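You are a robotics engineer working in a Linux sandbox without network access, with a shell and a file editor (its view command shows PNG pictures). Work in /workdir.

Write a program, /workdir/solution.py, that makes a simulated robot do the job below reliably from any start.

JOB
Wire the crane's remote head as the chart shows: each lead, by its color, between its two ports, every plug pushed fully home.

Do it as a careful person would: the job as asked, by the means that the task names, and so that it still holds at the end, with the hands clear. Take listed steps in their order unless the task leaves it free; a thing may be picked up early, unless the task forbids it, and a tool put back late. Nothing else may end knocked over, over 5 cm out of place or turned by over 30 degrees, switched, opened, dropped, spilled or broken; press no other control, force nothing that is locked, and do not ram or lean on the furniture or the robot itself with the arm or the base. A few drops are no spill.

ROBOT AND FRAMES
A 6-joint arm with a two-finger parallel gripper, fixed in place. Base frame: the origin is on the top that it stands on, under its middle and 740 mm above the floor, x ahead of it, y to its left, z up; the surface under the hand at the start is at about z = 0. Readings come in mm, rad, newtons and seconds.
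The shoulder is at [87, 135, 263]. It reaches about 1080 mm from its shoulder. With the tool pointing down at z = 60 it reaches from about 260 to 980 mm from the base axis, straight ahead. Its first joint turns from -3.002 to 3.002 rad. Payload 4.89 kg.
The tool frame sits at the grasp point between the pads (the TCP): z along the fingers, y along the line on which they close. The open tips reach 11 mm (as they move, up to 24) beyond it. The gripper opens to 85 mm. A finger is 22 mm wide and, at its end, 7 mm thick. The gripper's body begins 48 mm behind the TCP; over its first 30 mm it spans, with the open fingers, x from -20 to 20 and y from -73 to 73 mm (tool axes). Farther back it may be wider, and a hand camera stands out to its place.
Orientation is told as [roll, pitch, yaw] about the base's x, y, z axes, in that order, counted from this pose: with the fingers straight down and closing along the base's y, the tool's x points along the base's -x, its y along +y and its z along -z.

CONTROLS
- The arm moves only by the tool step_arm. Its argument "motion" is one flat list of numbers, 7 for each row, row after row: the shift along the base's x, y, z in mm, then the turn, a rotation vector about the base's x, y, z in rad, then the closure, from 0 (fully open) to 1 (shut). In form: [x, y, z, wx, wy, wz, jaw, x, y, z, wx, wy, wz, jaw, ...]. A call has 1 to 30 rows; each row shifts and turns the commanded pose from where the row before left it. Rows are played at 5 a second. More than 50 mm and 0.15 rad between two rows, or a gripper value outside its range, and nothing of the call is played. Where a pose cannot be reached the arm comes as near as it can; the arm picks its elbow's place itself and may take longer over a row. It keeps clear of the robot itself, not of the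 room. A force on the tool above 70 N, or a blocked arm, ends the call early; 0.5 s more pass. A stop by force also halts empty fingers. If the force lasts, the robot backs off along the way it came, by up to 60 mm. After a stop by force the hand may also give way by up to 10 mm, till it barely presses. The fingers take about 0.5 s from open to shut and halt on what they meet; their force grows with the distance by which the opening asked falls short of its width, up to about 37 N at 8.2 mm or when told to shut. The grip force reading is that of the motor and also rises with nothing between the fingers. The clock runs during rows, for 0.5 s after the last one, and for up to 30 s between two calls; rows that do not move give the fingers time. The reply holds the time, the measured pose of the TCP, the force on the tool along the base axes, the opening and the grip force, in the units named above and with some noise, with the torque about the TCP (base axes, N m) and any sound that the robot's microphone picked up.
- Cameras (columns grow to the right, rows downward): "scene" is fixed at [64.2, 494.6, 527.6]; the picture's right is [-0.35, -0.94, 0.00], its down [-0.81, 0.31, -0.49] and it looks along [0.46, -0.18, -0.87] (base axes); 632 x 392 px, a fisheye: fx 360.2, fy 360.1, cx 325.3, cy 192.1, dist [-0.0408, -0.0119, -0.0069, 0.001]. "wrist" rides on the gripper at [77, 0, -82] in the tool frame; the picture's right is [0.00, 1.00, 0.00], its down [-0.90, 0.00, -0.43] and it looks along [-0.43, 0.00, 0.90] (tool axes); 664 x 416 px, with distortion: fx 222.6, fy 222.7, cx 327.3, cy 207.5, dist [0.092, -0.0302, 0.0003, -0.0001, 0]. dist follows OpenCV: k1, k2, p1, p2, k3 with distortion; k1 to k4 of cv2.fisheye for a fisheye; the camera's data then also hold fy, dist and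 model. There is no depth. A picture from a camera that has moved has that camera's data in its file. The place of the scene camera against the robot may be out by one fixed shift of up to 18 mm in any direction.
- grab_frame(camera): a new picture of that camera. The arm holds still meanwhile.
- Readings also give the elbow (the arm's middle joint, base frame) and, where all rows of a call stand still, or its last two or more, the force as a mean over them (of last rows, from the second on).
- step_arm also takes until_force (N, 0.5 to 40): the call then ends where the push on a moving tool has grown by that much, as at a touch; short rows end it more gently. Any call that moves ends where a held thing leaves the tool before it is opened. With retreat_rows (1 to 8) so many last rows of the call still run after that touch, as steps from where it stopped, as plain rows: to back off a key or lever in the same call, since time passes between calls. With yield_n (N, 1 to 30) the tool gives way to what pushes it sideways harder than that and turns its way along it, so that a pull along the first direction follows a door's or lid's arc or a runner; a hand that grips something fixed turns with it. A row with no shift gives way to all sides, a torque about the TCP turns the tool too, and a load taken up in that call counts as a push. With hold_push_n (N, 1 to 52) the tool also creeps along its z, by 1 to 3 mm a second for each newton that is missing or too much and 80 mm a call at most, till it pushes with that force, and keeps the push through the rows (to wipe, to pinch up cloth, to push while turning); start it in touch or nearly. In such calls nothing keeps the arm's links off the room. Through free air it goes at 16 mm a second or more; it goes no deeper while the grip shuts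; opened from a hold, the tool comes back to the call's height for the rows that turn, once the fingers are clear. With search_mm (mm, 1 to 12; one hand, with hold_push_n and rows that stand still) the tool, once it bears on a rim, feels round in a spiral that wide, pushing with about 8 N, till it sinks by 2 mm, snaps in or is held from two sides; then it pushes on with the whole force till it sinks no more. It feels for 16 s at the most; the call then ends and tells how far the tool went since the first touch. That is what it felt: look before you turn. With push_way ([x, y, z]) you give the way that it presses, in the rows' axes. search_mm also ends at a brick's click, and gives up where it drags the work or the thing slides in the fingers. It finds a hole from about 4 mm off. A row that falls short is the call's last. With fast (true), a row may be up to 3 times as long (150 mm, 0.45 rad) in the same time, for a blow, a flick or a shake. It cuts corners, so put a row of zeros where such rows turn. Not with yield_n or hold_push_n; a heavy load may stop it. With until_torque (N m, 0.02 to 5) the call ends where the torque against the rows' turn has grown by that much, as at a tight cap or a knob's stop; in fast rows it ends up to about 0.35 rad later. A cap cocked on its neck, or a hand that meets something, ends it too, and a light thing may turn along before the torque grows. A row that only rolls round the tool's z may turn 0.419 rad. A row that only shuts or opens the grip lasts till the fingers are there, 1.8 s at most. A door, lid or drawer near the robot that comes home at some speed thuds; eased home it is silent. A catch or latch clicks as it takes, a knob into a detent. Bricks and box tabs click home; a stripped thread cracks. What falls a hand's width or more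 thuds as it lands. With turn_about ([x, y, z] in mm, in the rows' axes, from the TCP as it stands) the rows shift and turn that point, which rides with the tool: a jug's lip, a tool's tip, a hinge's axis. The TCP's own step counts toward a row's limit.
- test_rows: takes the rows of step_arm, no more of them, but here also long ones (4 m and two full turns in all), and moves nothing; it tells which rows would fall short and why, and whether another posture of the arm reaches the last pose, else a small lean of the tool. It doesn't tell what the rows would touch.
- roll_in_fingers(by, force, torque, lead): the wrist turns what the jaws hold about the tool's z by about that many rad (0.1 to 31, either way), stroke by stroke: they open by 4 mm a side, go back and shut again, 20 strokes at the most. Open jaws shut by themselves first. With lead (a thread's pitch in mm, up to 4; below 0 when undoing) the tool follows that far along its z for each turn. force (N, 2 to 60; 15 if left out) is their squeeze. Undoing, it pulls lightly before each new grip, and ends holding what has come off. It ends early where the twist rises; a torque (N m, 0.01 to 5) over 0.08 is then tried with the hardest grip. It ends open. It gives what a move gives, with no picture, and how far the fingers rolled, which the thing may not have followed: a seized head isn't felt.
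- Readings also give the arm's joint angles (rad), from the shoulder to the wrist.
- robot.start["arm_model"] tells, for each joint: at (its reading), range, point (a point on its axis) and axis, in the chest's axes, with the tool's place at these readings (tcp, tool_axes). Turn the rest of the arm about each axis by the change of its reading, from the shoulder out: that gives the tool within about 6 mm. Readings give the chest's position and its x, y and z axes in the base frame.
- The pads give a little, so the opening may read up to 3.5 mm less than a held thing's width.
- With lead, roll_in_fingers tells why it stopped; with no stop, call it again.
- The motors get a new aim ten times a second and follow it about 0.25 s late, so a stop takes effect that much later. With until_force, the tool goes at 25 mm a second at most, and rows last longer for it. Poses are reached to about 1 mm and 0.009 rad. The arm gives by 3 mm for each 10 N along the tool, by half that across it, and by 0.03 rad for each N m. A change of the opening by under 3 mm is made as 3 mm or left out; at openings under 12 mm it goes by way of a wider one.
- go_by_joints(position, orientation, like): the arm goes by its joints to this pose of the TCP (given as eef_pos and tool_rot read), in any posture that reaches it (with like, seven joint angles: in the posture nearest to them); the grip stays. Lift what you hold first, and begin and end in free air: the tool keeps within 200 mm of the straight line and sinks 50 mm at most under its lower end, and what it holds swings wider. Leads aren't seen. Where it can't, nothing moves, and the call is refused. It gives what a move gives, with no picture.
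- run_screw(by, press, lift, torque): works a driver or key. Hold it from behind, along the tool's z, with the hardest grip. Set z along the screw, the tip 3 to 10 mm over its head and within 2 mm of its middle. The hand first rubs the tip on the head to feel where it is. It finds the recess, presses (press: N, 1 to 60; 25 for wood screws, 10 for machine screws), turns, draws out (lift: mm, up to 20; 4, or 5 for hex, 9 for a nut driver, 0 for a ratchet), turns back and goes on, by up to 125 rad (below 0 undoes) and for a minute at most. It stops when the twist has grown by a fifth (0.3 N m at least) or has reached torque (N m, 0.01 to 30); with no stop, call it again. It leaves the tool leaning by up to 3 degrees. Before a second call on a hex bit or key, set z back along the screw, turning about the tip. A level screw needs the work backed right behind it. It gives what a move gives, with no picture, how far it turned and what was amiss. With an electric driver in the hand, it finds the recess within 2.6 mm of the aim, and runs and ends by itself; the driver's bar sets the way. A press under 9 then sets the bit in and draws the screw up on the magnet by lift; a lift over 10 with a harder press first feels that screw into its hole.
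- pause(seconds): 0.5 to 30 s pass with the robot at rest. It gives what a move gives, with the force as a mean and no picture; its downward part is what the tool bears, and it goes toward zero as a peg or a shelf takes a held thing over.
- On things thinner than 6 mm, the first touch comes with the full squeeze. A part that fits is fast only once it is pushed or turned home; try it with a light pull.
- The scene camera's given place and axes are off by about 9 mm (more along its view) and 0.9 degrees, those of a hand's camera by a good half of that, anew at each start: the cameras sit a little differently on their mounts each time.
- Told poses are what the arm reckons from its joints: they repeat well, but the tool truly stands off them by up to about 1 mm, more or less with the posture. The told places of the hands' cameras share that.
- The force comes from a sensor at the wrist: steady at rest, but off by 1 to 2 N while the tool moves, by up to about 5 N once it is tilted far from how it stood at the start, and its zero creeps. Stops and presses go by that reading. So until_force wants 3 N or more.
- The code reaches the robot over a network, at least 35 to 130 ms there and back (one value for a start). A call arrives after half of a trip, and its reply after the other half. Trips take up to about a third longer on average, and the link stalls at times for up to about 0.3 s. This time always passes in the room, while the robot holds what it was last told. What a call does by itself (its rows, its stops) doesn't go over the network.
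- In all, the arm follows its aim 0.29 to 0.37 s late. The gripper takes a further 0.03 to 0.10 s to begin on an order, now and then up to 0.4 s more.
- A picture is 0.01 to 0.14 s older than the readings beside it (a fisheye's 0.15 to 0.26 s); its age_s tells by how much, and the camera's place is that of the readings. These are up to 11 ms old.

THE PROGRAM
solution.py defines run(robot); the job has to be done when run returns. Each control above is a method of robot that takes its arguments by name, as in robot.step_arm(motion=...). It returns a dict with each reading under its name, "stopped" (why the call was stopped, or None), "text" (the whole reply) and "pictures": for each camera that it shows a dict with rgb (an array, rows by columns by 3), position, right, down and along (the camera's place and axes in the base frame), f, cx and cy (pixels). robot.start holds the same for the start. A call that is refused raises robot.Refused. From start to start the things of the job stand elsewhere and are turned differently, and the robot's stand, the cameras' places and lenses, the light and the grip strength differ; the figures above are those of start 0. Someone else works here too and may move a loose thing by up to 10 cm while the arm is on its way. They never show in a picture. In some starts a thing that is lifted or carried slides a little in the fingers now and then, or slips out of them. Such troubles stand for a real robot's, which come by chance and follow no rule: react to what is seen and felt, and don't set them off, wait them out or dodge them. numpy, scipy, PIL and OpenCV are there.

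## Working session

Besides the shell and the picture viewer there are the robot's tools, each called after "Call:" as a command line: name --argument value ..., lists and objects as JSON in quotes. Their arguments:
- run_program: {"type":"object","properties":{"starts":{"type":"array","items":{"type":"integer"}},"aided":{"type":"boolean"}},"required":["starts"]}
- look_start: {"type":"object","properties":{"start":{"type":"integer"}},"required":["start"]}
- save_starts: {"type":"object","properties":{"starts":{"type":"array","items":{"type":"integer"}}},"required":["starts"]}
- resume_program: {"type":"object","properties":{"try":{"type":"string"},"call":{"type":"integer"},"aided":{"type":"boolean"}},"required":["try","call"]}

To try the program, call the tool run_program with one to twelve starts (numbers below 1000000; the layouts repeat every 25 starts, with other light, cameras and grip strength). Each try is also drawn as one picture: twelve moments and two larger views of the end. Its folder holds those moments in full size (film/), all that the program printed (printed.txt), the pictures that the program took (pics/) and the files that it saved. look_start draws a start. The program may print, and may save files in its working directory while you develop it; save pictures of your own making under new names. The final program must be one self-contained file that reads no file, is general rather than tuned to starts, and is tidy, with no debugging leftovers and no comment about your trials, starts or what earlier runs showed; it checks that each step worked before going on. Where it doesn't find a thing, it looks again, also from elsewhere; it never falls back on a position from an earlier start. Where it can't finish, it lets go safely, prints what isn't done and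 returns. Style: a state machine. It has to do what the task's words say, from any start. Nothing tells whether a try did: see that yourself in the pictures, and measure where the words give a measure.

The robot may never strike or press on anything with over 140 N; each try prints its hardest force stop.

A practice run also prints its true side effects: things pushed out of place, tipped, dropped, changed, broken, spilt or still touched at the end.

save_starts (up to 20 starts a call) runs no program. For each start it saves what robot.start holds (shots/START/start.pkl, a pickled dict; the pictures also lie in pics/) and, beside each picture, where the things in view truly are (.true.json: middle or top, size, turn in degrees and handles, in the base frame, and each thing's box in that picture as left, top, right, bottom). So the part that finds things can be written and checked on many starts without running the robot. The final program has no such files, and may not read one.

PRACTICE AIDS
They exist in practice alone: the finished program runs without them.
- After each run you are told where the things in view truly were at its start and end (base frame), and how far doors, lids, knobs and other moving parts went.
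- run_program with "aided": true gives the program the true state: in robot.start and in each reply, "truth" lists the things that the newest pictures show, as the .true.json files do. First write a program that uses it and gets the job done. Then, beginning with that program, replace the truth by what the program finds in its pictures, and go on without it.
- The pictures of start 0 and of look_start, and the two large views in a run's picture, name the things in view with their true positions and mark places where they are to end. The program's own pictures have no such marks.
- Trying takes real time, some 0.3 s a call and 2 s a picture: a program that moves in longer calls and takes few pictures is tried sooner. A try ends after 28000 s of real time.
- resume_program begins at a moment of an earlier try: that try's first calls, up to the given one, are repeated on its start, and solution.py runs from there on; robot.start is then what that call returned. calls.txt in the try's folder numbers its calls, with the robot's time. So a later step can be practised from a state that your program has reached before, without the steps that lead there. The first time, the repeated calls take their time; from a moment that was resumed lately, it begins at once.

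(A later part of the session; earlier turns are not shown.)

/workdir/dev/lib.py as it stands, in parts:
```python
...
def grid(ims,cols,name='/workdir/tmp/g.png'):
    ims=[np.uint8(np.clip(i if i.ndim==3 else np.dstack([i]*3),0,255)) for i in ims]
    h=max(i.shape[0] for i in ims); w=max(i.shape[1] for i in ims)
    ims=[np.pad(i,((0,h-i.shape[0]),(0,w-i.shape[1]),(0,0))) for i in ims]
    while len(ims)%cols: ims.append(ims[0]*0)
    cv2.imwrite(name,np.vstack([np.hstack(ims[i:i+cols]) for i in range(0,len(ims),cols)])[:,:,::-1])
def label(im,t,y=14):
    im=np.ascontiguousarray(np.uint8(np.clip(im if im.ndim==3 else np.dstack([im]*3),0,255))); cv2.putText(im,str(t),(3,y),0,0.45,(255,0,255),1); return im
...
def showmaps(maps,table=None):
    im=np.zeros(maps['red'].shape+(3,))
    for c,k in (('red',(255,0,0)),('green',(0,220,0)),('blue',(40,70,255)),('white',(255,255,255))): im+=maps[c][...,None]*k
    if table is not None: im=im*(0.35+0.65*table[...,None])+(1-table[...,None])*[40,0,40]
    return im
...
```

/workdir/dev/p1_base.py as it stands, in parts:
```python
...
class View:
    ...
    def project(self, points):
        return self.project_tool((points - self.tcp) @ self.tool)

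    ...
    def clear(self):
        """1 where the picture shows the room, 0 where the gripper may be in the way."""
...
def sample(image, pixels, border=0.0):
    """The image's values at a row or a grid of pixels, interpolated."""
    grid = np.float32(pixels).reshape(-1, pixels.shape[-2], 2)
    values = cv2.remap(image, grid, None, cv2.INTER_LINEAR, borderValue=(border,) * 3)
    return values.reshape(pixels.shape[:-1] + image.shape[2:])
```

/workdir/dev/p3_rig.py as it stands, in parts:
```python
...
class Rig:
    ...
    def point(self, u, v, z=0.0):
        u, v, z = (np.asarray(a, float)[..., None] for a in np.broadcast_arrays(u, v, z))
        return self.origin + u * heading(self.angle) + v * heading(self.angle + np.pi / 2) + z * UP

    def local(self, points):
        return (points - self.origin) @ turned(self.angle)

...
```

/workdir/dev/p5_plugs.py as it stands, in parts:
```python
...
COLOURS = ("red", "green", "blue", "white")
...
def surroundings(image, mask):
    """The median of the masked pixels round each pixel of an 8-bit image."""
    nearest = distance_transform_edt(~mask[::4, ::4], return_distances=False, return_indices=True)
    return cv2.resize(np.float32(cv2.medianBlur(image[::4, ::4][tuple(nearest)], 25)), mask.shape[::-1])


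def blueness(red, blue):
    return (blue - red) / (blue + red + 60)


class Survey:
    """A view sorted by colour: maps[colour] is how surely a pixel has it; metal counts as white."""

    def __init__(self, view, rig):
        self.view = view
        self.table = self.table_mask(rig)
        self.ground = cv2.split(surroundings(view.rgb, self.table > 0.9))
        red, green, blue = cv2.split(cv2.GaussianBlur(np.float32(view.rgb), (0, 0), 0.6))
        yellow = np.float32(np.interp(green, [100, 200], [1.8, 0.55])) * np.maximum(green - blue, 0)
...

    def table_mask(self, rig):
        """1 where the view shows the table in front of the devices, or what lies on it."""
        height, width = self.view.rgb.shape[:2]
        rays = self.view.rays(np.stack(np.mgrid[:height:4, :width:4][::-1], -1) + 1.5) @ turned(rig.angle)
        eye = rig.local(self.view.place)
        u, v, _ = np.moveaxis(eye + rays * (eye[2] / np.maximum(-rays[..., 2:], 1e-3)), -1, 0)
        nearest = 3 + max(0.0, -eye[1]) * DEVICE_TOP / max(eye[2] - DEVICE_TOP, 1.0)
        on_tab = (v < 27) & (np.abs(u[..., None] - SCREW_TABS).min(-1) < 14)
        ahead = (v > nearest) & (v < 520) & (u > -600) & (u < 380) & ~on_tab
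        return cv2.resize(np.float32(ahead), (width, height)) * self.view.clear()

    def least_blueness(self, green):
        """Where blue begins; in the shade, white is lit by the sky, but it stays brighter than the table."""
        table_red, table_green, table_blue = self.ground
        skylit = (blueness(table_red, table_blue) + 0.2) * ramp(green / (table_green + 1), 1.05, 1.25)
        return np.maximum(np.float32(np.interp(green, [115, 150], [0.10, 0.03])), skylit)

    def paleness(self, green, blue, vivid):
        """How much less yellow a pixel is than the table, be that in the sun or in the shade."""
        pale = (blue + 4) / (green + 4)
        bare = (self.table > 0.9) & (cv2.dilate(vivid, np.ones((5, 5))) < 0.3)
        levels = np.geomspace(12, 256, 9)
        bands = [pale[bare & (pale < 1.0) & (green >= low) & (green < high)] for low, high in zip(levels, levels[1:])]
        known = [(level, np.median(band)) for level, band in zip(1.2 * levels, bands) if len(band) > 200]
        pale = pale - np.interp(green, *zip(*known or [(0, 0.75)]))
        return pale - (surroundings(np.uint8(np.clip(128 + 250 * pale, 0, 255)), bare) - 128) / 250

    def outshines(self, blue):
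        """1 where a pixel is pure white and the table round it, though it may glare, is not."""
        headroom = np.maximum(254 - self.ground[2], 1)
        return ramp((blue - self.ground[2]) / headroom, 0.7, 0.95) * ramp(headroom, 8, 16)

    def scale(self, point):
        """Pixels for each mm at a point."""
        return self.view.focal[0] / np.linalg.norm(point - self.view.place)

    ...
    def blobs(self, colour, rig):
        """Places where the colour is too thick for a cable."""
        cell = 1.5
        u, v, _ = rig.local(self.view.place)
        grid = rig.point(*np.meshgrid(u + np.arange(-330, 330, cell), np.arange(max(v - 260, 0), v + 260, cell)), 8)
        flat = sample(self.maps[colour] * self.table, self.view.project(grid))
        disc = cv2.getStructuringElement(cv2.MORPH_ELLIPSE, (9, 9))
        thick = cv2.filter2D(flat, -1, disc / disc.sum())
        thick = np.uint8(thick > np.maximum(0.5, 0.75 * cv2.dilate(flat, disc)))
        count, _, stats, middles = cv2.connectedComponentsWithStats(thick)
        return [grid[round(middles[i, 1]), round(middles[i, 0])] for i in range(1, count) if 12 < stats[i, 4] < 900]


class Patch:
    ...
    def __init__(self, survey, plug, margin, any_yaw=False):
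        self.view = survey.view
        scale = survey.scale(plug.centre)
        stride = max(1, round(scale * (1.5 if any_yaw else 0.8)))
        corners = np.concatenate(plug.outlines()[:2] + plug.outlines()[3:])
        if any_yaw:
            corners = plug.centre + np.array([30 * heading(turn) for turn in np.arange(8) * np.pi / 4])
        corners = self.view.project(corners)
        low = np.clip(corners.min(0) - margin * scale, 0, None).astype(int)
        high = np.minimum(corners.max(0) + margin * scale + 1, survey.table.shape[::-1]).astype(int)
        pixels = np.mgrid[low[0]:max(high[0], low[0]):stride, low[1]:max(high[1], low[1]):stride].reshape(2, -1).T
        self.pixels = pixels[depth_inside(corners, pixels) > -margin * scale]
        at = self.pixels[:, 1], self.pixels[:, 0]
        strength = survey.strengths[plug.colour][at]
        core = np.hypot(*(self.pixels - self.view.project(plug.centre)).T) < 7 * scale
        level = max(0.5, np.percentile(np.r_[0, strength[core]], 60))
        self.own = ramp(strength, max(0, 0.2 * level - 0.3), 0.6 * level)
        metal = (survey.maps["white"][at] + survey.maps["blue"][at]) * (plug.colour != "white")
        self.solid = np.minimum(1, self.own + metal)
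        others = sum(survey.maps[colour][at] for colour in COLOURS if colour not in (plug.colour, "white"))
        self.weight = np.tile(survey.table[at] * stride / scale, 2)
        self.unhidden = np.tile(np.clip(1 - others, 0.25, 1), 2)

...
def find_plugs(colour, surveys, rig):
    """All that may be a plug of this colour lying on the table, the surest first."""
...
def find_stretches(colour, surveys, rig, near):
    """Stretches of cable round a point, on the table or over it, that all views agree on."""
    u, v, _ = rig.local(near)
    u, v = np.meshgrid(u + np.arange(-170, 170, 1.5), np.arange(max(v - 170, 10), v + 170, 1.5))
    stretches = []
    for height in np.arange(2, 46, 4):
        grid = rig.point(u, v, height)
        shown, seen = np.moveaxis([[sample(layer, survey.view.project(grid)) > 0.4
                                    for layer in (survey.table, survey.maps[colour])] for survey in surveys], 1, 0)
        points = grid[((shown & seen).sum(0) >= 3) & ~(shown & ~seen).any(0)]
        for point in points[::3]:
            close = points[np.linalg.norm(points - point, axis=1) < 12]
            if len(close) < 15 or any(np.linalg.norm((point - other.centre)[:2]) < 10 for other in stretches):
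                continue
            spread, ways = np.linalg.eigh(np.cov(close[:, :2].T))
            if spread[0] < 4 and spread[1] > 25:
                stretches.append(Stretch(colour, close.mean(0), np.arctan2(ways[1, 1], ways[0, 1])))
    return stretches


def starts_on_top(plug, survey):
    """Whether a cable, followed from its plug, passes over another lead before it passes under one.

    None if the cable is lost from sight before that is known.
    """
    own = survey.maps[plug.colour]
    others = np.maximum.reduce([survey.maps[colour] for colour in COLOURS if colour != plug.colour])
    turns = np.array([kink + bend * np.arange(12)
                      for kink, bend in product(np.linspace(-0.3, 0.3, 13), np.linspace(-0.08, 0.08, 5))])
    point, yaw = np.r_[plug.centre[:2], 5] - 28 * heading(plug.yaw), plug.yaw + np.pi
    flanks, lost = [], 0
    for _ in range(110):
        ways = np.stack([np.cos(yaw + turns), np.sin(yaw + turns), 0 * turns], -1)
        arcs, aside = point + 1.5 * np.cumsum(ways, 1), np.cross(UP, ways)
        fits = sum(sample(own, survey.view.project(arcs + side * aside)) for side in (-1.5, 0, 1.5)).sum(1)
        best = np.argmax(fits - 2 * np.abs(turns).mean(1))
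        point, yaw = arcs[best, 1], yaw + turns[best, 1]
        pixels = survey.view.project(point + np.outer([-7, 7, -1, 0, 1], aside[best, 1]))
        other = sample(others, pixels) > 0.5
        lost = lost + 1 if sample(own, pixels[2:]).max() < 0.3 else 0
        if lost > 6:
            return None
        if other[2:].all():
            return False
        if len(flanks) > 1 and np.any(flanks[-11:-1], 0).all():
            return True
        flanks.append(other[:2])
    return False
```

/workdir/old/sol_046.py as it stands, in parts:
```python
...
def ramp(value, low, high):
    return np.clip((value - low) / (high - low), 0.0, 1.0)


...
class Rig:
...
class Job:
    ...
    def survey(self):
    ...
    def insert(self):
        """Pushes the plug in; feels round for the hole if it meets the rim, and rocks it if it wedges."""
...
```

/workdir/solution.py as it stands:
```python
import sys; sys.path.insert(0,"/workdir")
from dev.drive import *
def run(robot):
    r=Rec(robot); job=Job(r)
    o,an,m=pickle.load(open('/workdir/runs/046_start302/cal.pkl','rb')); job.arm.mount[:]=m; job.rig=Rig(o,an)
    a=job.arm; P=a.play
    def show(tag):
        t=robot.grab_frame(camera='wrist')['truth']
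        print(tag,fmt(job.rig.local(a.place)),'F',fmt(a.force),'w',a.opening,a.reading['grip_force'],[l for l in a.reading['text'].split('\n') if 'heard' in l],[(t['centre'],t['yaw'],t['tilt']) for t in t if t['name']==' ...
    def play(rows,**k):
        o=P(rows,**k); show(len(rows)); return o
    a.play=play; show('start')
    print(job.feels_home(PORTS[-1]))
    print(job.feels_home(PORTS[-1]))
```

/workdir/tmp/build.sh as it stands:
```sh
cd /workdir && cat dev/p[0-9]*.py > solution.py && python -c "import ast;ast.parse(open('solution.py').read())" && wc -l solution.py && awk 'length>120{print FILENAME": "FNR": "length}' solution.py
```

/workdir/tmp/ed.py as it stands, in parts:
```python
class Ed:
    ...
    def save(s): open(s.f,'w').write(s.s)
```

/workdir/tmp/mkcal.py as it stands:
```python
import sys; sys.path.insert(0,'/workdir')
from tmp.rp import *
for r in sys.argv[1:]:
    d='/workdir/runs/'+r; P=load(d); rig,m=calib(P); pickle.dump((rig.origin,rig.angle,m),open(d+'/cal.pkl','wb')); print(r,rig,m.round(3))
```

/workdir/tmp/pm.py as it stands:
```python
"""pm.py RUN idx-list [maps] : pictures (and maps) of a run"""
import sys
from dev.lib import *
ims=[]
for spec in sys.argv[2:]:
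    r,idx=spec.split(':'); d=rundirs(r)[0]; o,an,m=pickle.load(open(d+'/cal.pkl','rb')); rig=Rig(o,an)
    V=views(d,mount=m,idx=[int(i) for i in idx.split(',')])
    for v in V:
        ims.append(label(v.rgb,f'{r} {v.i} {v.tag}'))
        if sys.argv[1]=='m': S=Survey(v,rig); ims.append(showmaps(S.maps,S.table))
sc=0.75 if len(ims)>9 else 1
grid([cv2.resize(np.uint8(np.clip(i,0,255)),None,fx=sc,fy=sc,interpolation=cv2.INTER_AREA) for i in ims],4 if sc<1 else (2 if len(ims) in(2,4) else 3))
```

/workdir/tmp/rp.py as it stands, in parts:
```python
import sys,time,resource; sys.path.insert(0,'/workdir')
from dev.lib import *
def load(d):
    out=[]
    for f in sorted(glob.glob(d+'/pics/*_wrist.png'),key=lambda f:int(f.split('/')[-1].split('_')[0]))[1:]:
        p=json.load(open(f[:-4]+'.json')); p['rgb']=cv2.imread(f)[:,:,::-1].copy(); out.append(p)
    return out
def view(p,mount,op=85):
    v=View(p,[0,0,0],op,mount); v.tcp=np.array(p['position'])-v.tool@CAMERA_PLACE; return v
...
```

Call:
resume_program --try "046_start302" --call 483 --aided true

```text
start 302: the program ran to its end; ended at 851 s after 43 calls; force stops 0; side effects: none; picture: runs/050_start302/film.png
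truly, at the start (base frame, mm): red lead middle [761.0, 302.0, 4.0]; red plug middle [663.0, 362.0, 7.0], turned 72.0 degrees; red plug middle [646.0, 313.0, 7.0], turned 71.0 degrees; green lead middle [650.0, 358.0, 3.0]; green plug middle [538.0, 428.0, 7.0], turned 69.0 degrees; green plug middle [520.0, 380.0, 7.0], turned 69.0 degrees; blue lead middle [312.0, 393.0, 4.0]; blue plug middle [427.0, 451.0, 7.0], turned -77.0 degrees; blue plug middle [445.0, 401.0, 7.0], turned -73.0 degrees; white lead middle [271.0, 357.0, 4.0]; white plug middle [382.0, 320.0, 7.0], turned -117.0 degrees; white plug middle [352.0, 281.0, 7.0], turned -120.0 degrees
truly, at the end (base frame, mm): red lead middle [752.0, 350.0, 22.0]; red plug middle [700.0, 241.0, 40.0], turned -180.0 degrees; red plug middle [805.0, 241.0, 40.0], turned -180.0 degrees; green lead middle [562.0, 361.0, 18.0]; green plug middle [485.0, 239.0, 40.0], turned -180.0 degrees; green plug middle [640.0, 239.0, 40.0], turned -180.0 degrees; blue lead middle [511.0, 295.0, 22.0]; blue plug middle [425.0, 239.0, 40.0], turned -180.0 degrees; blue plug middle [580.0, 240.0, 40.0], turned 180.0 degrees; white lead middle [312.0, 349.0, 22.0]; white plug middle [365.0, 242.0, 40.0], turned -180.0 degrees; white plug middle [250.0, 242.0, 40.0], turned -180.0 degrees; wiring chart middle [520.0, -19.0, 183.0], turned 180.0 degrees
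start (-321.3,180.8,220.8) F (-0.4,0.9,-0.7) w 85.2 0.0 [] [([250.0, 244.0, 39.0], -180.0, 94)]
26 (-389.1,48.6,108.1) F (0.1,1.0,-0.5) w 35.2 0.0 [] [([250.0, 244.0, 39.0], -180.0, 94)]
8 (-389.1,48.2,57.3) F (-0.2,1.1,-0.5) w 35.2 0.1 [] [([250.0, 244.0, 39.0], -180.0, 94)]
2 (-389.2,48.2,57.3) F (-0.1,1.1,-0.5) w 12.4 0.0 [] [([250.0, 244.0, 39.0], -180.0, 94)]
3 (-388.8,46.3,57.2) F (-0.4,1.1,-0.6) w 12.4 0.0 [] [([250.0, 244.0, 39.0], -180.0, 94)]
3 (-388.9,45.3,58.0) F (0.8,8.6,0.5) w 12.4 0.2 [] [([250.0, 244.0, 39.0], -180.0, 93)]
3 (-388.6,44.0,57.9) F (0.4,9.0,0.5) w 12.4 0.2 [] [([250.0, 242.0, 39.0], 180.0, 93)]
3 (-388.4,42.9,59.2) F (-1.4,17.1,1.8) w 12.4 0.5 [] [([250.0, 242.0, 40.0], 180.0, 91)]
3 (-388.4,42.6,59.6) F (-1.0,23.4,3.0) w 12.4 0.1 [] [([250.0, 241.0, 40.0], 180.0, 91)]
2 (-389.2,43.6,57.9) F (0.1,1.9,-0.1) w 12.4 0.3 [] [([250.0, 242.0, 40.0], -180.0, 91)]
2 (-389.3,43.4,56.7) F (-0.5,0.8,-0.5) w 26.4 0.1 [] [([250.0, 242.0, 40.0], -180.0, 90)]
4 (-389.3,43.3,111.2) F (-0.3,0.6,-1.3) w 26.4 0.1 [] [([250.0, 242.0, 40.0], -180.0, 90)]
True
2 (-389.5,47.5,106.9) F (-0.3,0.8,-0.6) w 35.2 0.1 [] [([250.0, 242.0, 40.0], -180.0, 90)]
8 (-389.7,47.7,57.0) F (0.1,1.0,-0.2) w 35.2 0.1 [] [([250.0, 242.0, 40.0], -180.0, 90)]
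2 (-389.6,47.7,57.0) F (-0.2,0.9,-0.1) w 12.4 0.0 [] [([250.0, 242.0, 40.0], -180.0, 90)]
3 (-389.0,45.5,57.0) F (-0.5,1.0,-0.7) w 12.4 0.1 [] [([250.0, 242.0, 40.0], -180.0, 90)]
3 (-389.8,43.0,58.1) F (0.5,3.7,-1.4) w 12.4 0.5 [] [([250.0, 242.0, 40.0], -180.0, 90)]
3 (-389.6,42.8,58.1) F (-1.2,11.5,-1.6) w 12.4 0.0 [] [([250.0, 242.0, 40.0], 180.0, 90)]
3 (-389.6,42.6,58.0) F (-1.8,18.5,-0.8) w 12.4 0.3 [] [([250.0, 241.0, 40.0], 180.0, 90)]
2 (-389.7,42.9,57.9) F (-0.4,2.0,-0.5) w 12.4 0.1 [] [([250.0, 241.0, 40.0], 180.0, 90)]
2 (-389.7,42.9,57.9) F (-0.2,0.5,-0.4) w 26.4 0.0 [] [([250.0, 242.0, 40.0], -180.0, 90)]
4 (-389.9,42.8,110.6) F (-0.1,0.8,-1.0) w 26.4 0.1 [] [([250.0, 242.0, 40.0], -180.0, 90)]
True
```

```bash
cd /workdir && cat > tmp/e1.py <<'EOF'
import sys; sys.path.insert(0,'/workdir')
from tmp.ed import Ed
e=Ed('dev/p5_plugs.py')
e.rep('''class Survey:''','''    def table_mask(self, rig):''','''def least_blueness(green, table_red, table_green, table_blue):
    """Where blue begins; in the shade, white is lit by the sky, but it stays brighter than the table."""
    skylit = (blueness(table_red, table_blue) + 0.2) * ramp(green / (table_green + 1), 1.05, 1.25)
    return np.maximum(np.float32(np.interp(green, [115, 150], [0.10, 0.03])), skylit)


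def outshines(blue, table_blue):
    """1 where a pixel is pure white and the table round it, though it may glare, is not."""
    headroom = np.maximum(254 - table_blue, 1)
    return ramp((blue - table_blue) / headroom, 0.7, 0.95) * ramp(headroom, 8, 16)


class Survey:
    """A view sorted by how strongly each pixel has each lead's colour; metal counts as white."""

    def __init__(self, view, rig):
        self.view = view
        self.table = self.table_mask(rig)
        ground = cv2.split(surroundings(view.rgb, self.table > 0.9))
        red, green, blue = cv2.split(cv2.GaussianBlur(np.float32(view.rgb), (0, 0), 0.6))
        yellow = np.float32(np.interp(green, [100, 200], [1.8, 0.55])) * np.maximum(green - blue, 0)
        strengths = {"red": ((red - green - yellow) / np.minimum(red + green + 40, 300) - 0.025) / 0.08,
                     "green": ((green - np.maximum(red, blue)) / (red + green + 40) - 0.02) / 0.08,
                     "blue": (blueness(red, blue) - least_blueness(green, *ground)) / 0.07 * ramp(blue - green, -4, 4)}
        vivid = ramp(np.maximum.reduce(list(strengths.values())), 0, 1)
        pale = np.maximum(self.paleness(green, blue, vivid), 0.2 * outshines(blue, ground[2]))
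        fringe = cv2.dilate(ramp(strengths["blue"], 0, 1), np.ones((3, 3)))
        strengths["white"] = np.minimum((pale - 0.04) / 0.12, 1.6) * (1 - np.maximum(vivid, fringe))
        strengths["blue"] = np.maximum(strengths["blue"], fringe * ramp(pale, 0.1, 0.4))
        self.strengths = {colour: np.float16(strength) for colour, strength in strengths.items()}
        self.bare = self.table * (1 - np.maximum.reduce([self.map(colour) for colour in COLOURS]))

    def map(self, colour, at=...):
        """How surely each pixel, or each of those given, has a colour."""
        return ramp(np.float32(self.strengths[colour][at]), 0, 1)

''')
e.rep('''    def least_blueness(self, green):''','''    def paleness(''','')
e.rep('''    def outshines(self, blue):''','''    def scale(''','')
e.sub("pale = pale - np.interp(green, *zip(*known or [(0, 0.75)]))","pale = pale - np.float32(np.interp(green, *zip(*known or [(0, 0.75)])))")
e.sub("self.maps[colour] * self.table","self.map(colour) * self.table")
e.sub("strength = survey.strengths[plug.colour][at]","strength = np.float32(survey.strengths[plug.colour][at])")
e.sub('''survey.maps["white"][at] + survey.maps["blue"][at]''','''survey.map("white", at) + survey.map("blue", at)''')
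e.sub("survey.maps[colour][at]","survey.map(colour, at)")
e.sub("(survey.table, survey.maps[colour])","(survey.table, survey.map(colour))")
e.sub("own = survey.maps[plug.colour]","own = survey.map(plug.colour)")
e.sub("[survey.maps[colour] for colour in COLOURS if","[survey.map(colour) for colour in COLOURS if")
e.save()
EOF
python tmp/e1.py; sed -i 's/showmaps(S.maps,S.table)/showmaps({c:S.map(c) for c in COLOURS},S.table)/' tmp/pm.py; python tmp/rp.py; sh tmp/build.sh; python tmp/unused.py
cat > tmp/t1.py <<'EOF'
import sys; sys.path.insert(0,'/workdir')
from tmp.rp import *
import importlib.util
sp=importlib.util.spec_from_file_location('old','/workdir/old/sol_046.py'); old=importlib.util.module_from_spec(sp); sys.modules['old']=old; sp.loader.exec_module(old)
P=load('/workdir/runs/046_start310'); o,a,m=pickle.load(open('tmp/c310.pkl','rb')); rig=Rig(o,a)
V=[view(p,m) for p in P[16:19]]
N=[Survey(v,rig) for v in V]; O=[old.Survey(v,rig) for v in V]
print([float(np.abs(n.map(c)-o.maps[c]).max()) for n,o in zip(N,O) for c in COLOURS], N[0].bare.dtype)
for c in COLOURS:
    print([(p.centre.round(1).tolist(),round(float(p.match),3)) for p in find_plugs(c,N,rig)][:3]); print([(p.centre.round(1).tolist(),round(float(p.match),3)) for p in old.find_plugs(c,O,rig)][:3])
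EOF
python tmp/t1.py
```

```text
94
174
Rig(origin=array([ 2.30366208e+02, -6.90741101e+02, -4.29574097e-01]), angle=np.float64(-1.5716011635202922)) [ 2.97723448e+00 -4.94199041e+00  1.81671848e+00 -2.46569814e-03
 -1.06571761e-02  2.36406918e-04] 224
279
1694 solution.py
[0.00024378299713134766, 0.00024390220642089844, 0.000244140625, 0.00024407501133139053, 0.00024384260177612305, 0.000244140625, 0.00024396181106567383, 0.00024416623134848603, 0.00024360418319702148, 0.00024366378784179688, 0.00024410383833450844, 0.00024417349980387915] float32
[([360.4, -750.1, 6.5], 0.805), ([316.8, -721.8, 6.5], 0.702)]
[([360.4, -750.1, 6.5], 0.805), ([316.8, -721.8, 6.5], 0.702)]
[([330.0, -646.1, 7.0], 0.868), ([284.9, -621.6, 7.0], 0.859), ([364.7, -725.5, 7.0], 0.325)]
[([330.0, -646.1, 7.0], 0.868), ([284.9, -621.6, 7.0], 0.859), ([364.7, -725.5, 7.0], 0.325)]
[([400.1, -409.4, 7.0], 0.789), ([451.4, -419.2, 7.0], 0.745)]
[([400.1, -409.4, 7.0], 0.789), ([451.4, -419.2, 7.0], 0.745)]
[([314.7, -542.2, 6.5], 0.851), ([360.9, -566.7, 6.5], 0.817), ([448.2, -429.3, 6.5], 0.32)]
[([314.7, -542.2, 6.5], 0.851), ([360.9, -566.7, 6.5], 0.817), ([448.2, -429.3, 6.5], 0.32)]Traceback (most recent call last):
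  File "/workdir/tmp/rp.py", line 20, in <module>
    print({k:(v.dtype,v.nbytes>>10) for k,v in {**S[0].strengths,'t':S[0].table,'b':S[0].bare,'g':S[0].ground[0]}.items()})
                                                                                                  ^^^^^^^^^^^
AttributeError: 'Survey' object has no attribute 'ground'
```

```bash
cd /workdir && sed -i "s/,'g':S\[0\].ground\[0\]//" tmp/rp.py; sh tmp/build.sh && cp solution.py old/sol_051.py && cp -r dev old/dev051; (while true; do free -m | awk '/Mem/{print $3}'; sleep 10; done > tmp/mem.txt 2>&1 &)
```

```text
1694 solution.py
```

Call:
run_program --starts '[335,337,338,339,340,341,342,343,344,345,346,347]'

```text
start 335: the program ran to its end; ended at 1819 s after 1098 calls; force stops 0; side effects: none; picture: runs/051_start335/film.png
truly, at the start (base frame, mm): red lead middle [293.0, -830.0, 3.0]; red plug middle [363.0, -744.0, 7.0], turned -33.0 degrees; red plug middle [320.0, -716.0, 7.0], turned -33.0 degrees; green lead middle [350.0, -709.0, 7.0]; green plug middle [334.0, -639.0, 7.0], turned -28.0 degrees; green plug middle [288.0, -614.0, 7.0], turned -28.0 degrees; blue lead middle [449.0, -298.0, 3.0]; blue plug middle [450.0, -429.0, 7.0], turned 169.0 degrees; blue plug middle [399.0, -419.0, 7.0], turned 169.0 degrees; white lead middle [389.0, -459.0, 3.0]; white plug middle [359.0, -570.0, 6.0], turned 152.0 degrees; white plug middle [313.0, -546.0, 6.0], turned 152.0 degrees
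truly, at the end (base frame, mm): red lead middle [347.0, -809.0, 23.0]; red plug middle [241.0, -750.0, 40.0], turned 90.0 degrees; red plug middle [241.0, -855.0, 40.0], turned 90.0 degrees; green lead middle [363.0, -550.0, 8.0]; green plug middle [435.0, -540.0, 11.0], turned -130.0 degrees; green plug middle [372.0, -446.0, 7.0], turned 136.0 degrees; blue lead middle [362.0, -542.0, 23.0]; blue plug middle [239.0, -475.0, 40.0], turned -90.0 degrees; blue plug middle [240.0, -630.0, 40.0], turned -90.0 degrees; white lead middle [349.0, -357.0, 22.0]; white plug middle [242.0, -415.0, 40.0], turned 90.0 degrees; white plug middle [241.0, -300.0, 40.0], turned 90.0 degrees
Not done: green plug in controller PAN, green plug in head PAN

start 337: the program ran to its end; ended at 728 s after 486 calls; force stops 0; side effects: none; picture: runs/051_start337/film.png
truly, at the start (base frame, mm): red lead middle [189.0, -778.0, 3.0]; red plug middle [256.0, -686.0, 7.0], turned -26.0 degrees; red plug middle [209.0, -663.0, 7.0], turned -26.0 degrees; green lead middle [295.0, -681.0, 3.0]; green plug middle [319.0, -554.0, 7.0], turned -4.0 degrees; green plug middle [268.0, -551.0, 7.0], turned -4.0 degrees; blue lead middle [436.0, -482.0, 3.0]; blue plug middle [428.0, -613.0, 7.0], turned 165.0 degrees; blue plug middle [377.0, -599.0, 7.0], turned 165.0 degrees; white lead middle [223.0, -293.0, 3.0]; white plug middle [224.0, -408.0, 7.0], turned 167.0 degrees; white plug middle [173.0, -397.0, 7.0], turned 167.0 degrees; wiring chart middle [-119.0, -570.0, 183.0], turned 90.0 degrees
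truly, at the end (base frame, mm): red lead middle [250.0, -798.0, 22.0]; green lead middle [262.0, -609.0, 20.0]; green plug middle [139.0, -535.0, 40.0], turned 90.0 degrees; green plug middle [139.0, -690.0, 40.0], turned 90.0 degrees; blue lead middle [262.0, -552.0, 21.0]; blue plug middle [139.0, -630.0, 40.0], turned 90.0 degrees; blue plug middle [139.0, -475.0, 40.0], turned 90.0 degrees; white lead middle [249.0, -357.0, 22.0]; white plug middle [142.0, -415.0, 40.0], turned 90.0 degrees; white plug middle [141.0, -300.0, 40.0], turned 90.0 degrees
All eight plugs are home.

start 338: the program ran to its end; ended at 972 s after 562 calls; force stops 0; side effects: none; picture: runs/051_start338/film.png
truly, at the start (base frame, mm): red lead middle [330.0, -723.0, 3.0]; red plug middle [362.0, -613.0, 7.0], turned -3.0 degrees; red plug middle [310.0, -610.0, 7.0], turned -3.0 degrees; green lead middle [520.0, -769.0, 3.0]; green plug middle [493.0, -640.0, 7.0], turned 23.0 degrees; green plug middle [445.0, -661.0, 7.0], turned 23.0 degrees; blue lead middle [393.0, -356.0, 4.0]; blue plug middle [362.0, -477.0, 7.0], turned 150.0 degrees; blue plug middle [323.0, -471.0, 7.0], turned 160.0 degrees; white lead middle [433.0, -450.0, 5.0]; white plug middle [467.0, -565.0, 7.0], turned -175.0 degrees; white plug middle [415.0, -557.0, 7.0], turned -173.0 degrees
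truly, at the end (base frame, mm): red lead middle [350.0, -802.0, 22.0]; red plug middle [241.0, -750.0, 40.0], turned 90.0 degrees; red plug middle [241.0, -855.0, 40.0], turned 90.0 degrees; green lead middle [362.0, -613.0, 21.0]; green plug middle [239.0, -535.0, 40.0], turned 90.0 degrees; green plug middle [239.0, -690.0, 40.0], turned 90.0 degrees; blue lead middle [360.0, -556.0, 19.0]; blue plug middle [239.0, -630.0, 40.0], turned 90.0 degrees; blue plug middle [239.0, -475.0, 40.0], turned 90.0 degrees; white lead middle [282.0, -349.0, 17.0]; white plug middle [241.0, -300.0, 40.0], turned 90.0 degrees; white plug middle [241.0, -415.0, 40.0], turned 90.0 degrees
All eight plugs are home.

start 339: the program ran to its end; ended at 758 s after 482 calls; force stops 0; side effects: none; picture: runs/051_start339/film.png
truly, at the start (base frame, mm): red lead middle [393.0, -731.0, 3.0]; red plug middle [358.0, -622.0, 7.0], turned 31.0 degrees; red plug middle [313.0, -648.0, 7.0], turned 30.0 degrees; green lead middle [394.0, -804.0, 5.0]; green plug middle [481.0, -706.0, 7.0], turned -29.0 degrees; green plug middle [437.0, -679.0, 7.0], turned -32.0 degrees; blue lead middle [426.0, -487.0, 3.0]; blue plug middle [452.0, -615.0, 7.0], turned -180.0 degrees; blue plug middle [400.0, -615.0, 7.0], turned -180.0 degrees; white lead middle [346.0, -322.0, 3.0]; white plug middle [327.0, -435.0, 7.0], turned 157.0 degrees; white plug middle [279.0, -414.0, 7.0], turned 157.0 degrees
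truly, at the end (base frame, mm): red lead middle [350.0, -802.0, 22.0]; red plug middle [241.0, -750.0, 40.0], turned 90.0 degrees; red plug middle [241.0, -855.0, 40.0], turned 90.0 degrees; green lead middle [362.0, -614.0, 21.0]; green plug middle [239.0, -535.0, 40.0], turned 90.0 degrees; green plug middle [239.0, -690.0, 40.0], turned 90.0 degrees; blue lead middle [361.0, -552.0, 20.0]; blue plug middle [239.0, -630.0, 40.0], turned 90.0 degrees; blue plug middle [239.0, -475.0, 40.0], turned 90.0 degrees; white lead middle [348.0, -357.0, 22.0]; white plug middle [241.0, -415.0, 40.0], turned 90.0 degrees; white plug middle [241.0, -300.0, 40.0], turned 90.0 degrees
All eight plugs are home.

start 340: the program ran to its end; ended at 1014 s after 633 calls; force stops 0; side effects: none; picture: runs/051_start340/film.png
truly, at the start (base frame, mm): red lead middle [303.0, -865.0, 3.0]; red plug middle [379.0, -778.0, 6.0], turned -28.0 degrees; red plug middle [333.0, -754.0, 6.0], turned -28.0 degrees; green lead middle [433.0, -835.0, 3.0]; green plug middle [456.0, -706.0, 7.0], turned 1.0 degrees; green plug middle [404.0, -707.0, 7.0], turned 1.0 degrees; blue lead middle [283.0, -381.0, 4.0]; blue plug middle [353.0, -484.0, 7.0], turned -146.0 degrees; blue plug middle [310.0, -513.0, 7.0], turned -146.0 degrees; white lead middle [305.0, -495.0, 3.0]; white plug middle [336.0, -606.0, 6.0], turned -178.0 degrees; white plug middle [284.0, -608.0, 6.0], turned -178.0 degrees
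truly, at the end (base frame, mm): red lead middle [350.0, -803.0, 22.0]; red plug middle [241.0, -750.0, 40.0], turned 90.0 degrees; red plug middle [241.0, -855.0, 40.0], turned 90.0 degrees; green lead middle [362.0, -614.0, 20.0]; green plug middle [239.0, -535.0, 40.0], turned 90.0 degrees; green plug middle [239.0, -690.0, 40.0], turned 90.0 degrees; blue lead middle [360.0, -538.0, 25.0]; blue plug middle [239.0, -475.0, 40.0], turned -90.0 degrees; blue plug middle [239.0, -630.0, 40.0], turned -90.0 degrees; white lead middle [349.0, -357.0, 22.0]; white plug middle [242.0, -415.0, 40.0], turned 90.0 degrees; white plug middle [241.0, -300.0, 40.0], turned 90.0 degrees
All eight plugs are home.

start 341: the program ran to its end; ended at 723 s after 488 calls; force stops 0; side effects: none; picture: runs/051_start341/film.png
truly, at the start (base frame, mm): red lead middle [281.0, -851.0, 3.0]; red plug middle [298.0, -737.0, 7.0], turned 4.0 degrees; red plug middle [246.0, -741.0, 7.0], turned 4.0 degrees; green lead middle [295.0, -686.0, 3.0]; green plug middle [293.0, -590.0, 7.0], turned -24.0 degrees; green plug middle [245.0, -569.0, 7.0], turned -24.0 degrees; blue lead middle [422.0, -366.0, 3.0]; blue plug middle [411.0, -497.0, 7.0], turned 164.0 degrees; blue plug middle [361.0, -483.0, 7.0], turned 164.0 degrees; white lead middle [284.0, -395.0, 3.0]; white plug middle [310.0, -507.0, 7.0], turned 180.0 degrees; white plug middle [258.0, -506.0, 7.0], turned 180.0 degrees
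truly, at the end (base frame, mm): red lead middle [300.0, -802.0, 23.0]; red plug middle [191.0, -750.0, 40.0], turned 90.0 degrees; red plug middle [191.0, -855.0, 40.0], turned 90.0 degrees; green lead middle [295.0, -622.0, 21.0]; green plug middle [189.0, -690.0, 40.0], turned 90.0 degrees; green plug middle [189.0, -535.0, 40.0], turned 90.0 degrees; blue lead middle [312.0, -551.0, 20.0]; blue plug middle [189.0, -630.0, 40.0], turned 90.0 degrees; blue plug middle [189.0, -475.0, 40.0], turned 90.0 degrees; white lead middle [299.0, -357.0, 22.0]; white plug middle [191.0, -415.0, 40.0], turned 90.0 degrees; white plug middle [191.0, -300.0, 40.0], turned 90.0 degrees
All eight plugs are home.

start 342: the program ran to its end; ended at 1445 s after 844 calls; force stops 0; side effects: none; picture: runs/051_start342/film.png
truly, at the start (base frame, mm): red lead middle [288.0, -849.0, 3.0]; red plug middle [344.0, -749.0, 7.0], turned -18.0 degrees; red plug middle [294.0, -733.0, 7.0], turned -18.0 degrees; green lead middle [429.0, -826.0, 3.0]; green plug middle [464.0, -699.0, 7.0], turned -4.0 degrees; green plug middle [412.0, -695.0, 7.0], turned -4.0 degrees; blue lead middle [414.0, -367.0, 3.0]; blue plug middle [494.0, -471.0, 7.0], turned -154.0 degrees; blue plug middle [447.0, -493.0, 7.0], turned -153.0 degrees; white lead middle [400.0, -463.0, 4.0]; white plug middle [412.0, -577.0, 7.0], turned 172.0 degrees; white plug middle [360.0, -570.0, 7.0], turned 172.0 degrees
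truly, at the end (base frame, mm): red lead middle [349.0, -801.0, 22.0]; red plug middle [241.0, -750.0, 40.0], turned 90.0 degrees; red plug middle [241.0, -855.0, 40.0], turned 90.0 degrees; green lead middle [361.0, -613.0, 20.0]; green plug middle [239.0, -535.0, 40.0], turned 90.0 degrees; green plug middle [239.0, -690.0, 40.0], turned 90.0 degrees; blue lead middle [327.0, -553.0, 27.0]; blue plug middle [239.0, -475.0, 40.0], turned -90.0 degrees; blue plug middle [239.0, -630.0, 40.0], turned 90.0 degrees; white lead middle [348.0, -359.0, 22.0]; white plug middle [241.0, -415.0, 40.0], turned 90.0 degrees; white plug middle [241.0, -300.0, 40.0], turned 90.0 degrees
All eight plugs are home.

start 343: the program ran to its end; ended at 1960 s after 1255 calls; force stops 0; side effects: none; picture: runs/051_start343/film.png
truly, at the start (base frame, mm): red lead middle [787.0, -411.0, 3.0]; red plug middle [708.0, -327.0, 7.0], turned 56.0 degrees; red plug middle [679.0, -370.0, 7.0], turned 56.0 degrees; green lead middle [846.0, -283.0, 3.0]; green plug middle [784.0, -167.0, 7.0], turned 39.0 degrees; green plug middle [744.0, -200.0, 7.0], turned 39.0 degrees; blue lead middle [668.0, 53.0, 3.0]; blue plug middle [722.0, -67.0, 7.0], turned -167.0 degrees; blue plug middle [672.0, -79.0, 7.0], turned -167.0 degrees; white lead middle [508.0, -57.0, 3.0]; white plug middle [616.0, -96.0, 7.0], turned -123.0 degrees; white plug middle [588.0, -140.0, 7.0], turned -123.0 degrees; wiring chart middle [312.0, -414.0, 183.0], turned 135.0 degrees
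truly, at the end (base frame, mm): red lead middle [745.0, -321.0, 21.0]; red plug middle [630.0, -360.0, 40.0], turned 135.0 degrees; green lead middle [620.0, -179.0, 20.0]; green plug middle [477.0, -209.0, 40.0], turned 135.0 degrees; green plug middle [587.0, -319.0, 40.0], turned 135.0 degrees; blue lead middle [576.0, -135.0, 21.0]; blue plug middle [544.0, -276.0, 40.0], turned 135.0 degrees; blue plug middle [434.0, -166.0, 40.0], turned 135.0 degrees; white lead middle [427.0, -10.0, 16.0]; white plug middle [394.0, -123.0, 40.0], turned 135.0 degrees; white plug middle [313.0, -41.0, 39.0], turned 135.0 degrees; wiring chart middle [312.0, -414.0, 183.0], turned 135.0 degrees
Not done: white plug in monitor VIDEO

start 344: the program ran to its end; ended at 795 s after 514 calls; force stops 0; side effects: none; picture: runs/051_start344/film.png
truly, at the start (base frame, mm): red lead middle [291.0, -826.0, 3.0]; red plug middle [342.0, -723.0, 6.0], turned -14.0 degrees; red plug middle [291.0, -710.0, 6.0], turned -14.0 degrees; green lead middle [464.0, -822.0, 3.0]; green plug middle [479.0, -691.0, 7.0], turned 5.0 degrees; green plug middle [427.0, -696.0, 7.0], turned 5.0 degrees; blue lead middle [325.0, -346.0, 3.0]; blue plug middle [403.0, -444.0, 7.0], turned -143.0 degrees; blue plug middle [362.0, -476.0, 7.0], turned -143.0 degrees; white lead middle [372.0, -498.0, 7.0]; white plug middle [339.0, -599.0, 6.0], turned 147.0 degrees; white plug middle [296.0, -571.0, 6.0], turned 147.0 degrees; wiring chart middle [-19.0, -570.0, 183.0], turned 90.0 degrees
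truly, at the end (base frame, mm): red lead middle [350.0, -802.0, 22.0]; red plug middle [241.0, -750.0, 40.0], turned 90.0 degrees; red plug middle [241.0, -855.0, 40.0], turned 90.0 degrees; green lead middle [362.0, -614.0, 20.0]; green plug middle [239.0, -535.0, 40.0], turned 90.0 degrees; green plug middle [239.0, -690.0, 40.0], turned 90.0 degrees; blue lead middle [360.0, -538.0, 25.0]; blue plug middle [239.0, -475.0, 40.0], turned -90.0 degrees; blue plug middle [239.0, -630.0, 40.0], turned -90.0 degrees; white lead middle [343.0, -359.0, 20.0]; white plug middle [242.0, -415.0, 40.0], turned 90.0 degrees; white plug middle [241.0, -300.0, 40.0], turned 90.0 degrees
All eight plugs are home.

start 345: the program ran to its end; ended at 901 s after 542 calls; force stops 0; side effects: none; picture: runs/051_start345/film.png
truly, at the start (base frame, mm): red lead middle [682.0, 269.0, 5.0]; red plug middle [587.0, 322.0, 7.0], turned 65.0 degrees; red plug middle [565.0, 275.0, 7.0], turned 65.0 degrees; green lead middle [816.0, 358.0, 3.0]; green plug middle [704.0, 427.0, 7.0], turned 70.0 degrees; green plug middle [686.0, 379.0, 7.0], turned 70.0 degrees; blue lead middle [330.0, 379.0, 4.0]; blue plug middle [444.0, 436.0, 7.0], turned -83.0 degrees; blue plug middle [465.0, 387.0, 7.0], turned -79.0 degrees; white lead middle [372.0, 352.0, 3.0]; white plug middle [486.0, 333.0, 7.0], turned -113.0 degrees; white plug middle [465.0, 285.0, 7.0], turned -113.0 degrees
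truly, at the end (base frame, mm): red lead middle [739.0, 346.0, 21.0]; red plug middle [700.0, 241.0, 40.0], turned -180.0 degrees; red plug middle [805.0, 241.0, 40.0], turned -180.0 degrees; green lead middle [563.0, 362.0, 24.0]; green plug middle [640.0, 239.0, 40.0], turned 0.0 degrees; green plug middle [485.0, 239.0, 40.0], turned 0.0 degrees; blue lead middle [502.0, 362.0, 20.0]; blue plug middle [580.0, 239.0, 40.0], turned -180.0 degrees; blue plug middle [425.0, 239.0, 40.0], turned 180.0 degrees; white lead middle [308.0, 349.0, 21.0]; white plug middle [365.0, 241.0, 40.0], turned -180.0 degrees; white plug middle [250.0, 242.0, 40.0], turned 180.0 degrees
All eight plugs are home.

start 346: the program ran to its end; ended at 750 s after 472 calls; force stops 0; side effects: none; picture: runs/051_start346/film.png
truly, at the start (base frame, mm): red lead middle [767.0, 287.0, 3.0]; red plug middle [664.0, 335.0, 7.0], turned 75.0 degrees; red plug middle [650.0, 285.0, 7.0], turned 75.0 degrees; green lead middle [691.0, 365.0, 3.0]; green plug middle [586.0, 436.0, 7.0], turned 59.0 degrees; green plug middle [560.0, 391.0, 7.0], turned 59.0 degrees; blue lead middle [291.0, 346.0, 4.0]; blue plug middle [374.0, 446.0, 7.0], turned -55.0 degrees; blue plug middle [409.0, 407.0, 7.0], turned -50.0 degrees; white lead middle [264.0, 309.0, 6.0]; white plug middle [378.0, 339.0, 7.0], turned -84.0 degrees; white plug middle [373.0, 286.0, 7.0], turned -86.0 degrees
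truly, at the end (base frame, mm): red lead middle [749.0, 350.0, 21.0]; red plug middle [700.0, 241.0, 40.0], turned 180.0 degrees; red plug middle [805.0, 241.0, 40.0], turned 180.0 degrees; green lead middle [555.0, 361.0, 20.0]; green plug middle [485.0, 239.0, 40.0], turned 180.0 degrees; green plug middle [640.0, 239.0, 40.0], turned -180.0 degrees; blue lead middle [505.0, 362.0, 20.0]; blue plug middle [580.0, 239.0, 40.0], turned -180.0 degrees; blue plug middle [425.0, 239.0, 40.0], turned 180.0 degrees; white lead middle [309.0, 349.0, 20.0]; white plug middle [365.0, 241.0, 40.0], turned -180.0 degrees; white plug middle [250.0, 242.0, 40.0], turned 178.0 degrees
All eight plugs are home.

start 347: the program ran to its end; ended at 1013 s after 577 calls; force stops 0; side effects: none; picture: runs/051_start347/film.png
truly, at the start (base frame, mm): red lead middle [364.0, -765.0, 3.0]; red plug middle [344.0, -648.0, 7.0], turned 36.0 degrees; red plug middle [302.0, -678.0, 7.0], turned 36.0 degrees; green lead middle [421.0, -855.0, 3.0]; green plug middle [467.0, -732.0, 7.0], turned -9.0 degrees; green plug middle [415.0, -723.0, 7.0], turned -9.0 degrees; blue lead middle [401.0, -347.0, 4.0]; blue plug middle [404.0, -478.0, 7.0], turned 170.0 degrees; blue plug middle [353.0, -469.0, 7.0], turned 168.0 degrees; white lead middle [367.0, -459.0, 3.0]; white plug middle [384.0, -572.0, 7.0], turned 175.0 degrees; white plug middle [332.0, -568.0, 7.0], turned 175.0 degrees; wiring chart middle [-18.0, -586.0, 183.0], turned 89.0 degrees
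truly, at the end (base frame, mm): red lead middle [347.0, -820.0, 22.0]; green lead middle [360.0, -620.0, 33.0]; green plug middle [239.0, -535.0, 40.0], turned 90.0 degrees; blue lead middle [362.0, -551.0, 23.0]; blue plug middle [240.0, -475.0, 40.0], turned -90.0 degrees; blue plug middle [239.0, -630.0, 40.0], turned -90.0 degrees; white lead middle [349.0, -358.0, 21.0]; white plug middle [242.0, -415.0, 40.0], turned 90.0 degrees; white plug middle [241.0, -300.0, 40.0], turned 90.0 degrees
All eight plugs are home.
```

```bash
cd /workdir; sort -n tmp/mem.txt | tail -1; python tmp/mkcal.py 051_start335 051_start343 051_start342 >/dev/null; cat > tmp/seq.py <<'EOF'
"""seq.py RUN : lists the pictures of a clean run by pose; seq.py RUN p i,j : shows them; seq.py RUN t i,j : top mosaics"""
import sys; sys.path.insert(0,'/workdir')
from tmp.rp import *
d='/workdir/runs/'+sys.argv[1]; P=load(d); o,a,m=pickle.load(open(d+'/cal.pkl','rb')); rig=Rig(o,a)
V=[view(p,m) for p in P]
calls=[l.split() for l in open(d+'/calls.txt')]; G=[(int(c[0]),float(c[1])) for c in calls if c[-1]=='grab_frame']
def kind(v):
    u,w,z=rig.local(v.place)
    return 'S' if 240<z<300 else 'P' if 190<z<=240 and w<90 else 'c' if z>150 else 'g'
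if len(sys.argv)==2:
    s='';last=''
    for i,v in enumerate(V[16:],16):
        k=kind(v); u,w,z=rig.local(v.place); t=rig.local(v.tcp)
        if k!=last: s+=('\n' if k=='S' else ' ')+'%s%d'%(k,i)+('[%d]'%G[i][0] if k=='S' else '(%.0f,%.0f)'%tuple(t[:2]))
        else: s+='.'
        last=k
    print(s)
elif sys.argv[2] in 'pm':
    ims=[]
    for i in map(int,sys.argv[3].split(',')):
        ims.append(label(V[i].rgb,i))
        if sys.argv[2]=='m': S=Survey(V[i],rig); ims.append(showmaps({c:S.map(c) for c in COLOURS},S.table))
    sc=0.75 if len(ims)>9 else 1
    grid([cv2.resize(np.uint8(np.clip(i,0,255)),None,fx=sc,fy=sc,interpolation=cv2.INTER_AREA) for i in ims],4 if sc<1 else (2 if len(ims) in(2,4) else 3))
else:
    ims=[]
    for i0 in map(int,sys.argv[3].split(',')):
        ii=[i0]
        while ii[-1]+1<len(V) and kind(V[ii[-1]+1])=='S' and len(ii)<9: ii.append(ii[-1]+1)
        X=[V[i] for i in ii]; c=1.8
        u,v=np.meshgrid(np.arange(-520,260,c),np.arange(440,-10,-c)); g=rig.point(u,v,4)
        W=[sample(x.clear(),x.project(g))/np.linalg.norm(g-x.place,axis=-1)**2 for x in X]; I=np.array([sample(x.rgb,x.project(g)) for x in X])
        im=np.take_along_axis(I,np.argmax(W,0)[None,...,None],0)[0].copy(); im=np.uint8(255*(im/255.)**1.4)
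        ims.append(label(im,i0))
    grid(ims,min(4,len(ims)))
EOF
python tmp/seq.py 051_start335; python tmp/seq.py 051_start343
```

```text
2048

S16[35].. c19(99,121)... P23(64,20) c24(31,86). P26(95,75)
S27[81].. c30(107,117) P31(90,60) c32(58,130).
S34[123].. P37(58,28) c38(-19,96). g40(87,102) P41(-10,75)
S42[162].. c45(-340,259)... g49(-294,171)
S50[191].. c53(-192,189)... P57(-110,50) c58(-149,84) g59(-154,88) P60(-320,76)
S61[235].. c64(-55,170).. g67(-152,127) P68(-205,76)
S69[274].. c72(6,94). P74(-27,30) c75(-70,63) g76(-65,58)
S77[307].. c80(-206,187)... P84(-170,37) c85(-288,42). g87(-201,95)
S88[345].. c91(-189,189)...... g98(-152,110)
S99[379].. c102(-170,175).... P107(-166,38) c108(-110,88) g109(-112,100)
S110[428].. c113(-107,251).......
S121[464].. c124(-102,298).......
S132[501]... c136(-146,241)... P140(-115,36) c141(-217,63)..
S144[542]... c148(-161,232).......
S156[579].... c161(-169,249)......
S168[613].... c173(-188,226).......
S181[649].... c186(-188,248).......
S194[685].... c199(-177,223).... P204(-142,65) c205(-214,113).
S207[724]... c211(-187,245).......
S219[761]... c223(-184,229).......
S231[798]... c235(-194,246).......
S243[835]... c247(-187,237).......
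S255[872]... c259(-61,370)......
S266[907].. c269(-40,378)...... g276(-120,277)
S277[943].. c280(-108,276). P282(-244,38) c283(-179,92) g284(-179,103) P285(-146,74)
S286[986]... c290(-30,295).. g293(5,289) P294(-129,75)......

S16[35].. c19(166,130). P21(201,25) c22(109,54). P24(95,78)
S25[75].. P28(63,25) c29(-5,99). g31(101,95) P32(-11,79)
S33[114].. c36(-199,200)... g40(-135,138)
S41[146].. c44(-295,236) P45(-305,34) c46(-347,31). g48(-363,101) P49(-320,78)
S50[186].. c53(-87,243).. g56(-182,185) P57(-204,78)
S58[226].. c61(102,279).... P66(-70,79)
S67[267].. c70(136,293)... P74(-85,78)
S75[307].. c78(-158,353)..... g84(-120,245) P85(-145,76)
S86[352].. c89(-10,350).. g92(-90,281) P93(-129,79).......
S101[483]........ c110(-213,33)..
S113[534]........ c122(-213,73)..
S125[583]........ c134(-213,133)..
S137[633]........ c146(-213,34)..
S149[684]........ c158(-213,72)..
S161[733]........ c170(-213,133)..
S173[782]........ c182(-213,34)..
S185[833]........ c194(-214,73)..
S197[882]........ c206(-213,132).. P209(95,78)......
S216[945]........ c225(-213,34).. P228(95,80)......
S235[1024]........ P244(-193,37). c246(-257,23).
S248[1083].. c251(-279,237).... P256(-204,78)
S257[1122]... c261(-229,253)... P265(-320,77).......
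```

```bash
cd /workdir && python tmp/seq.py 051_start335 t 16,27,34,42,50,61,69,77,88,99,110,121,132,144,255,266,277,286
```

```text
(no output)
```

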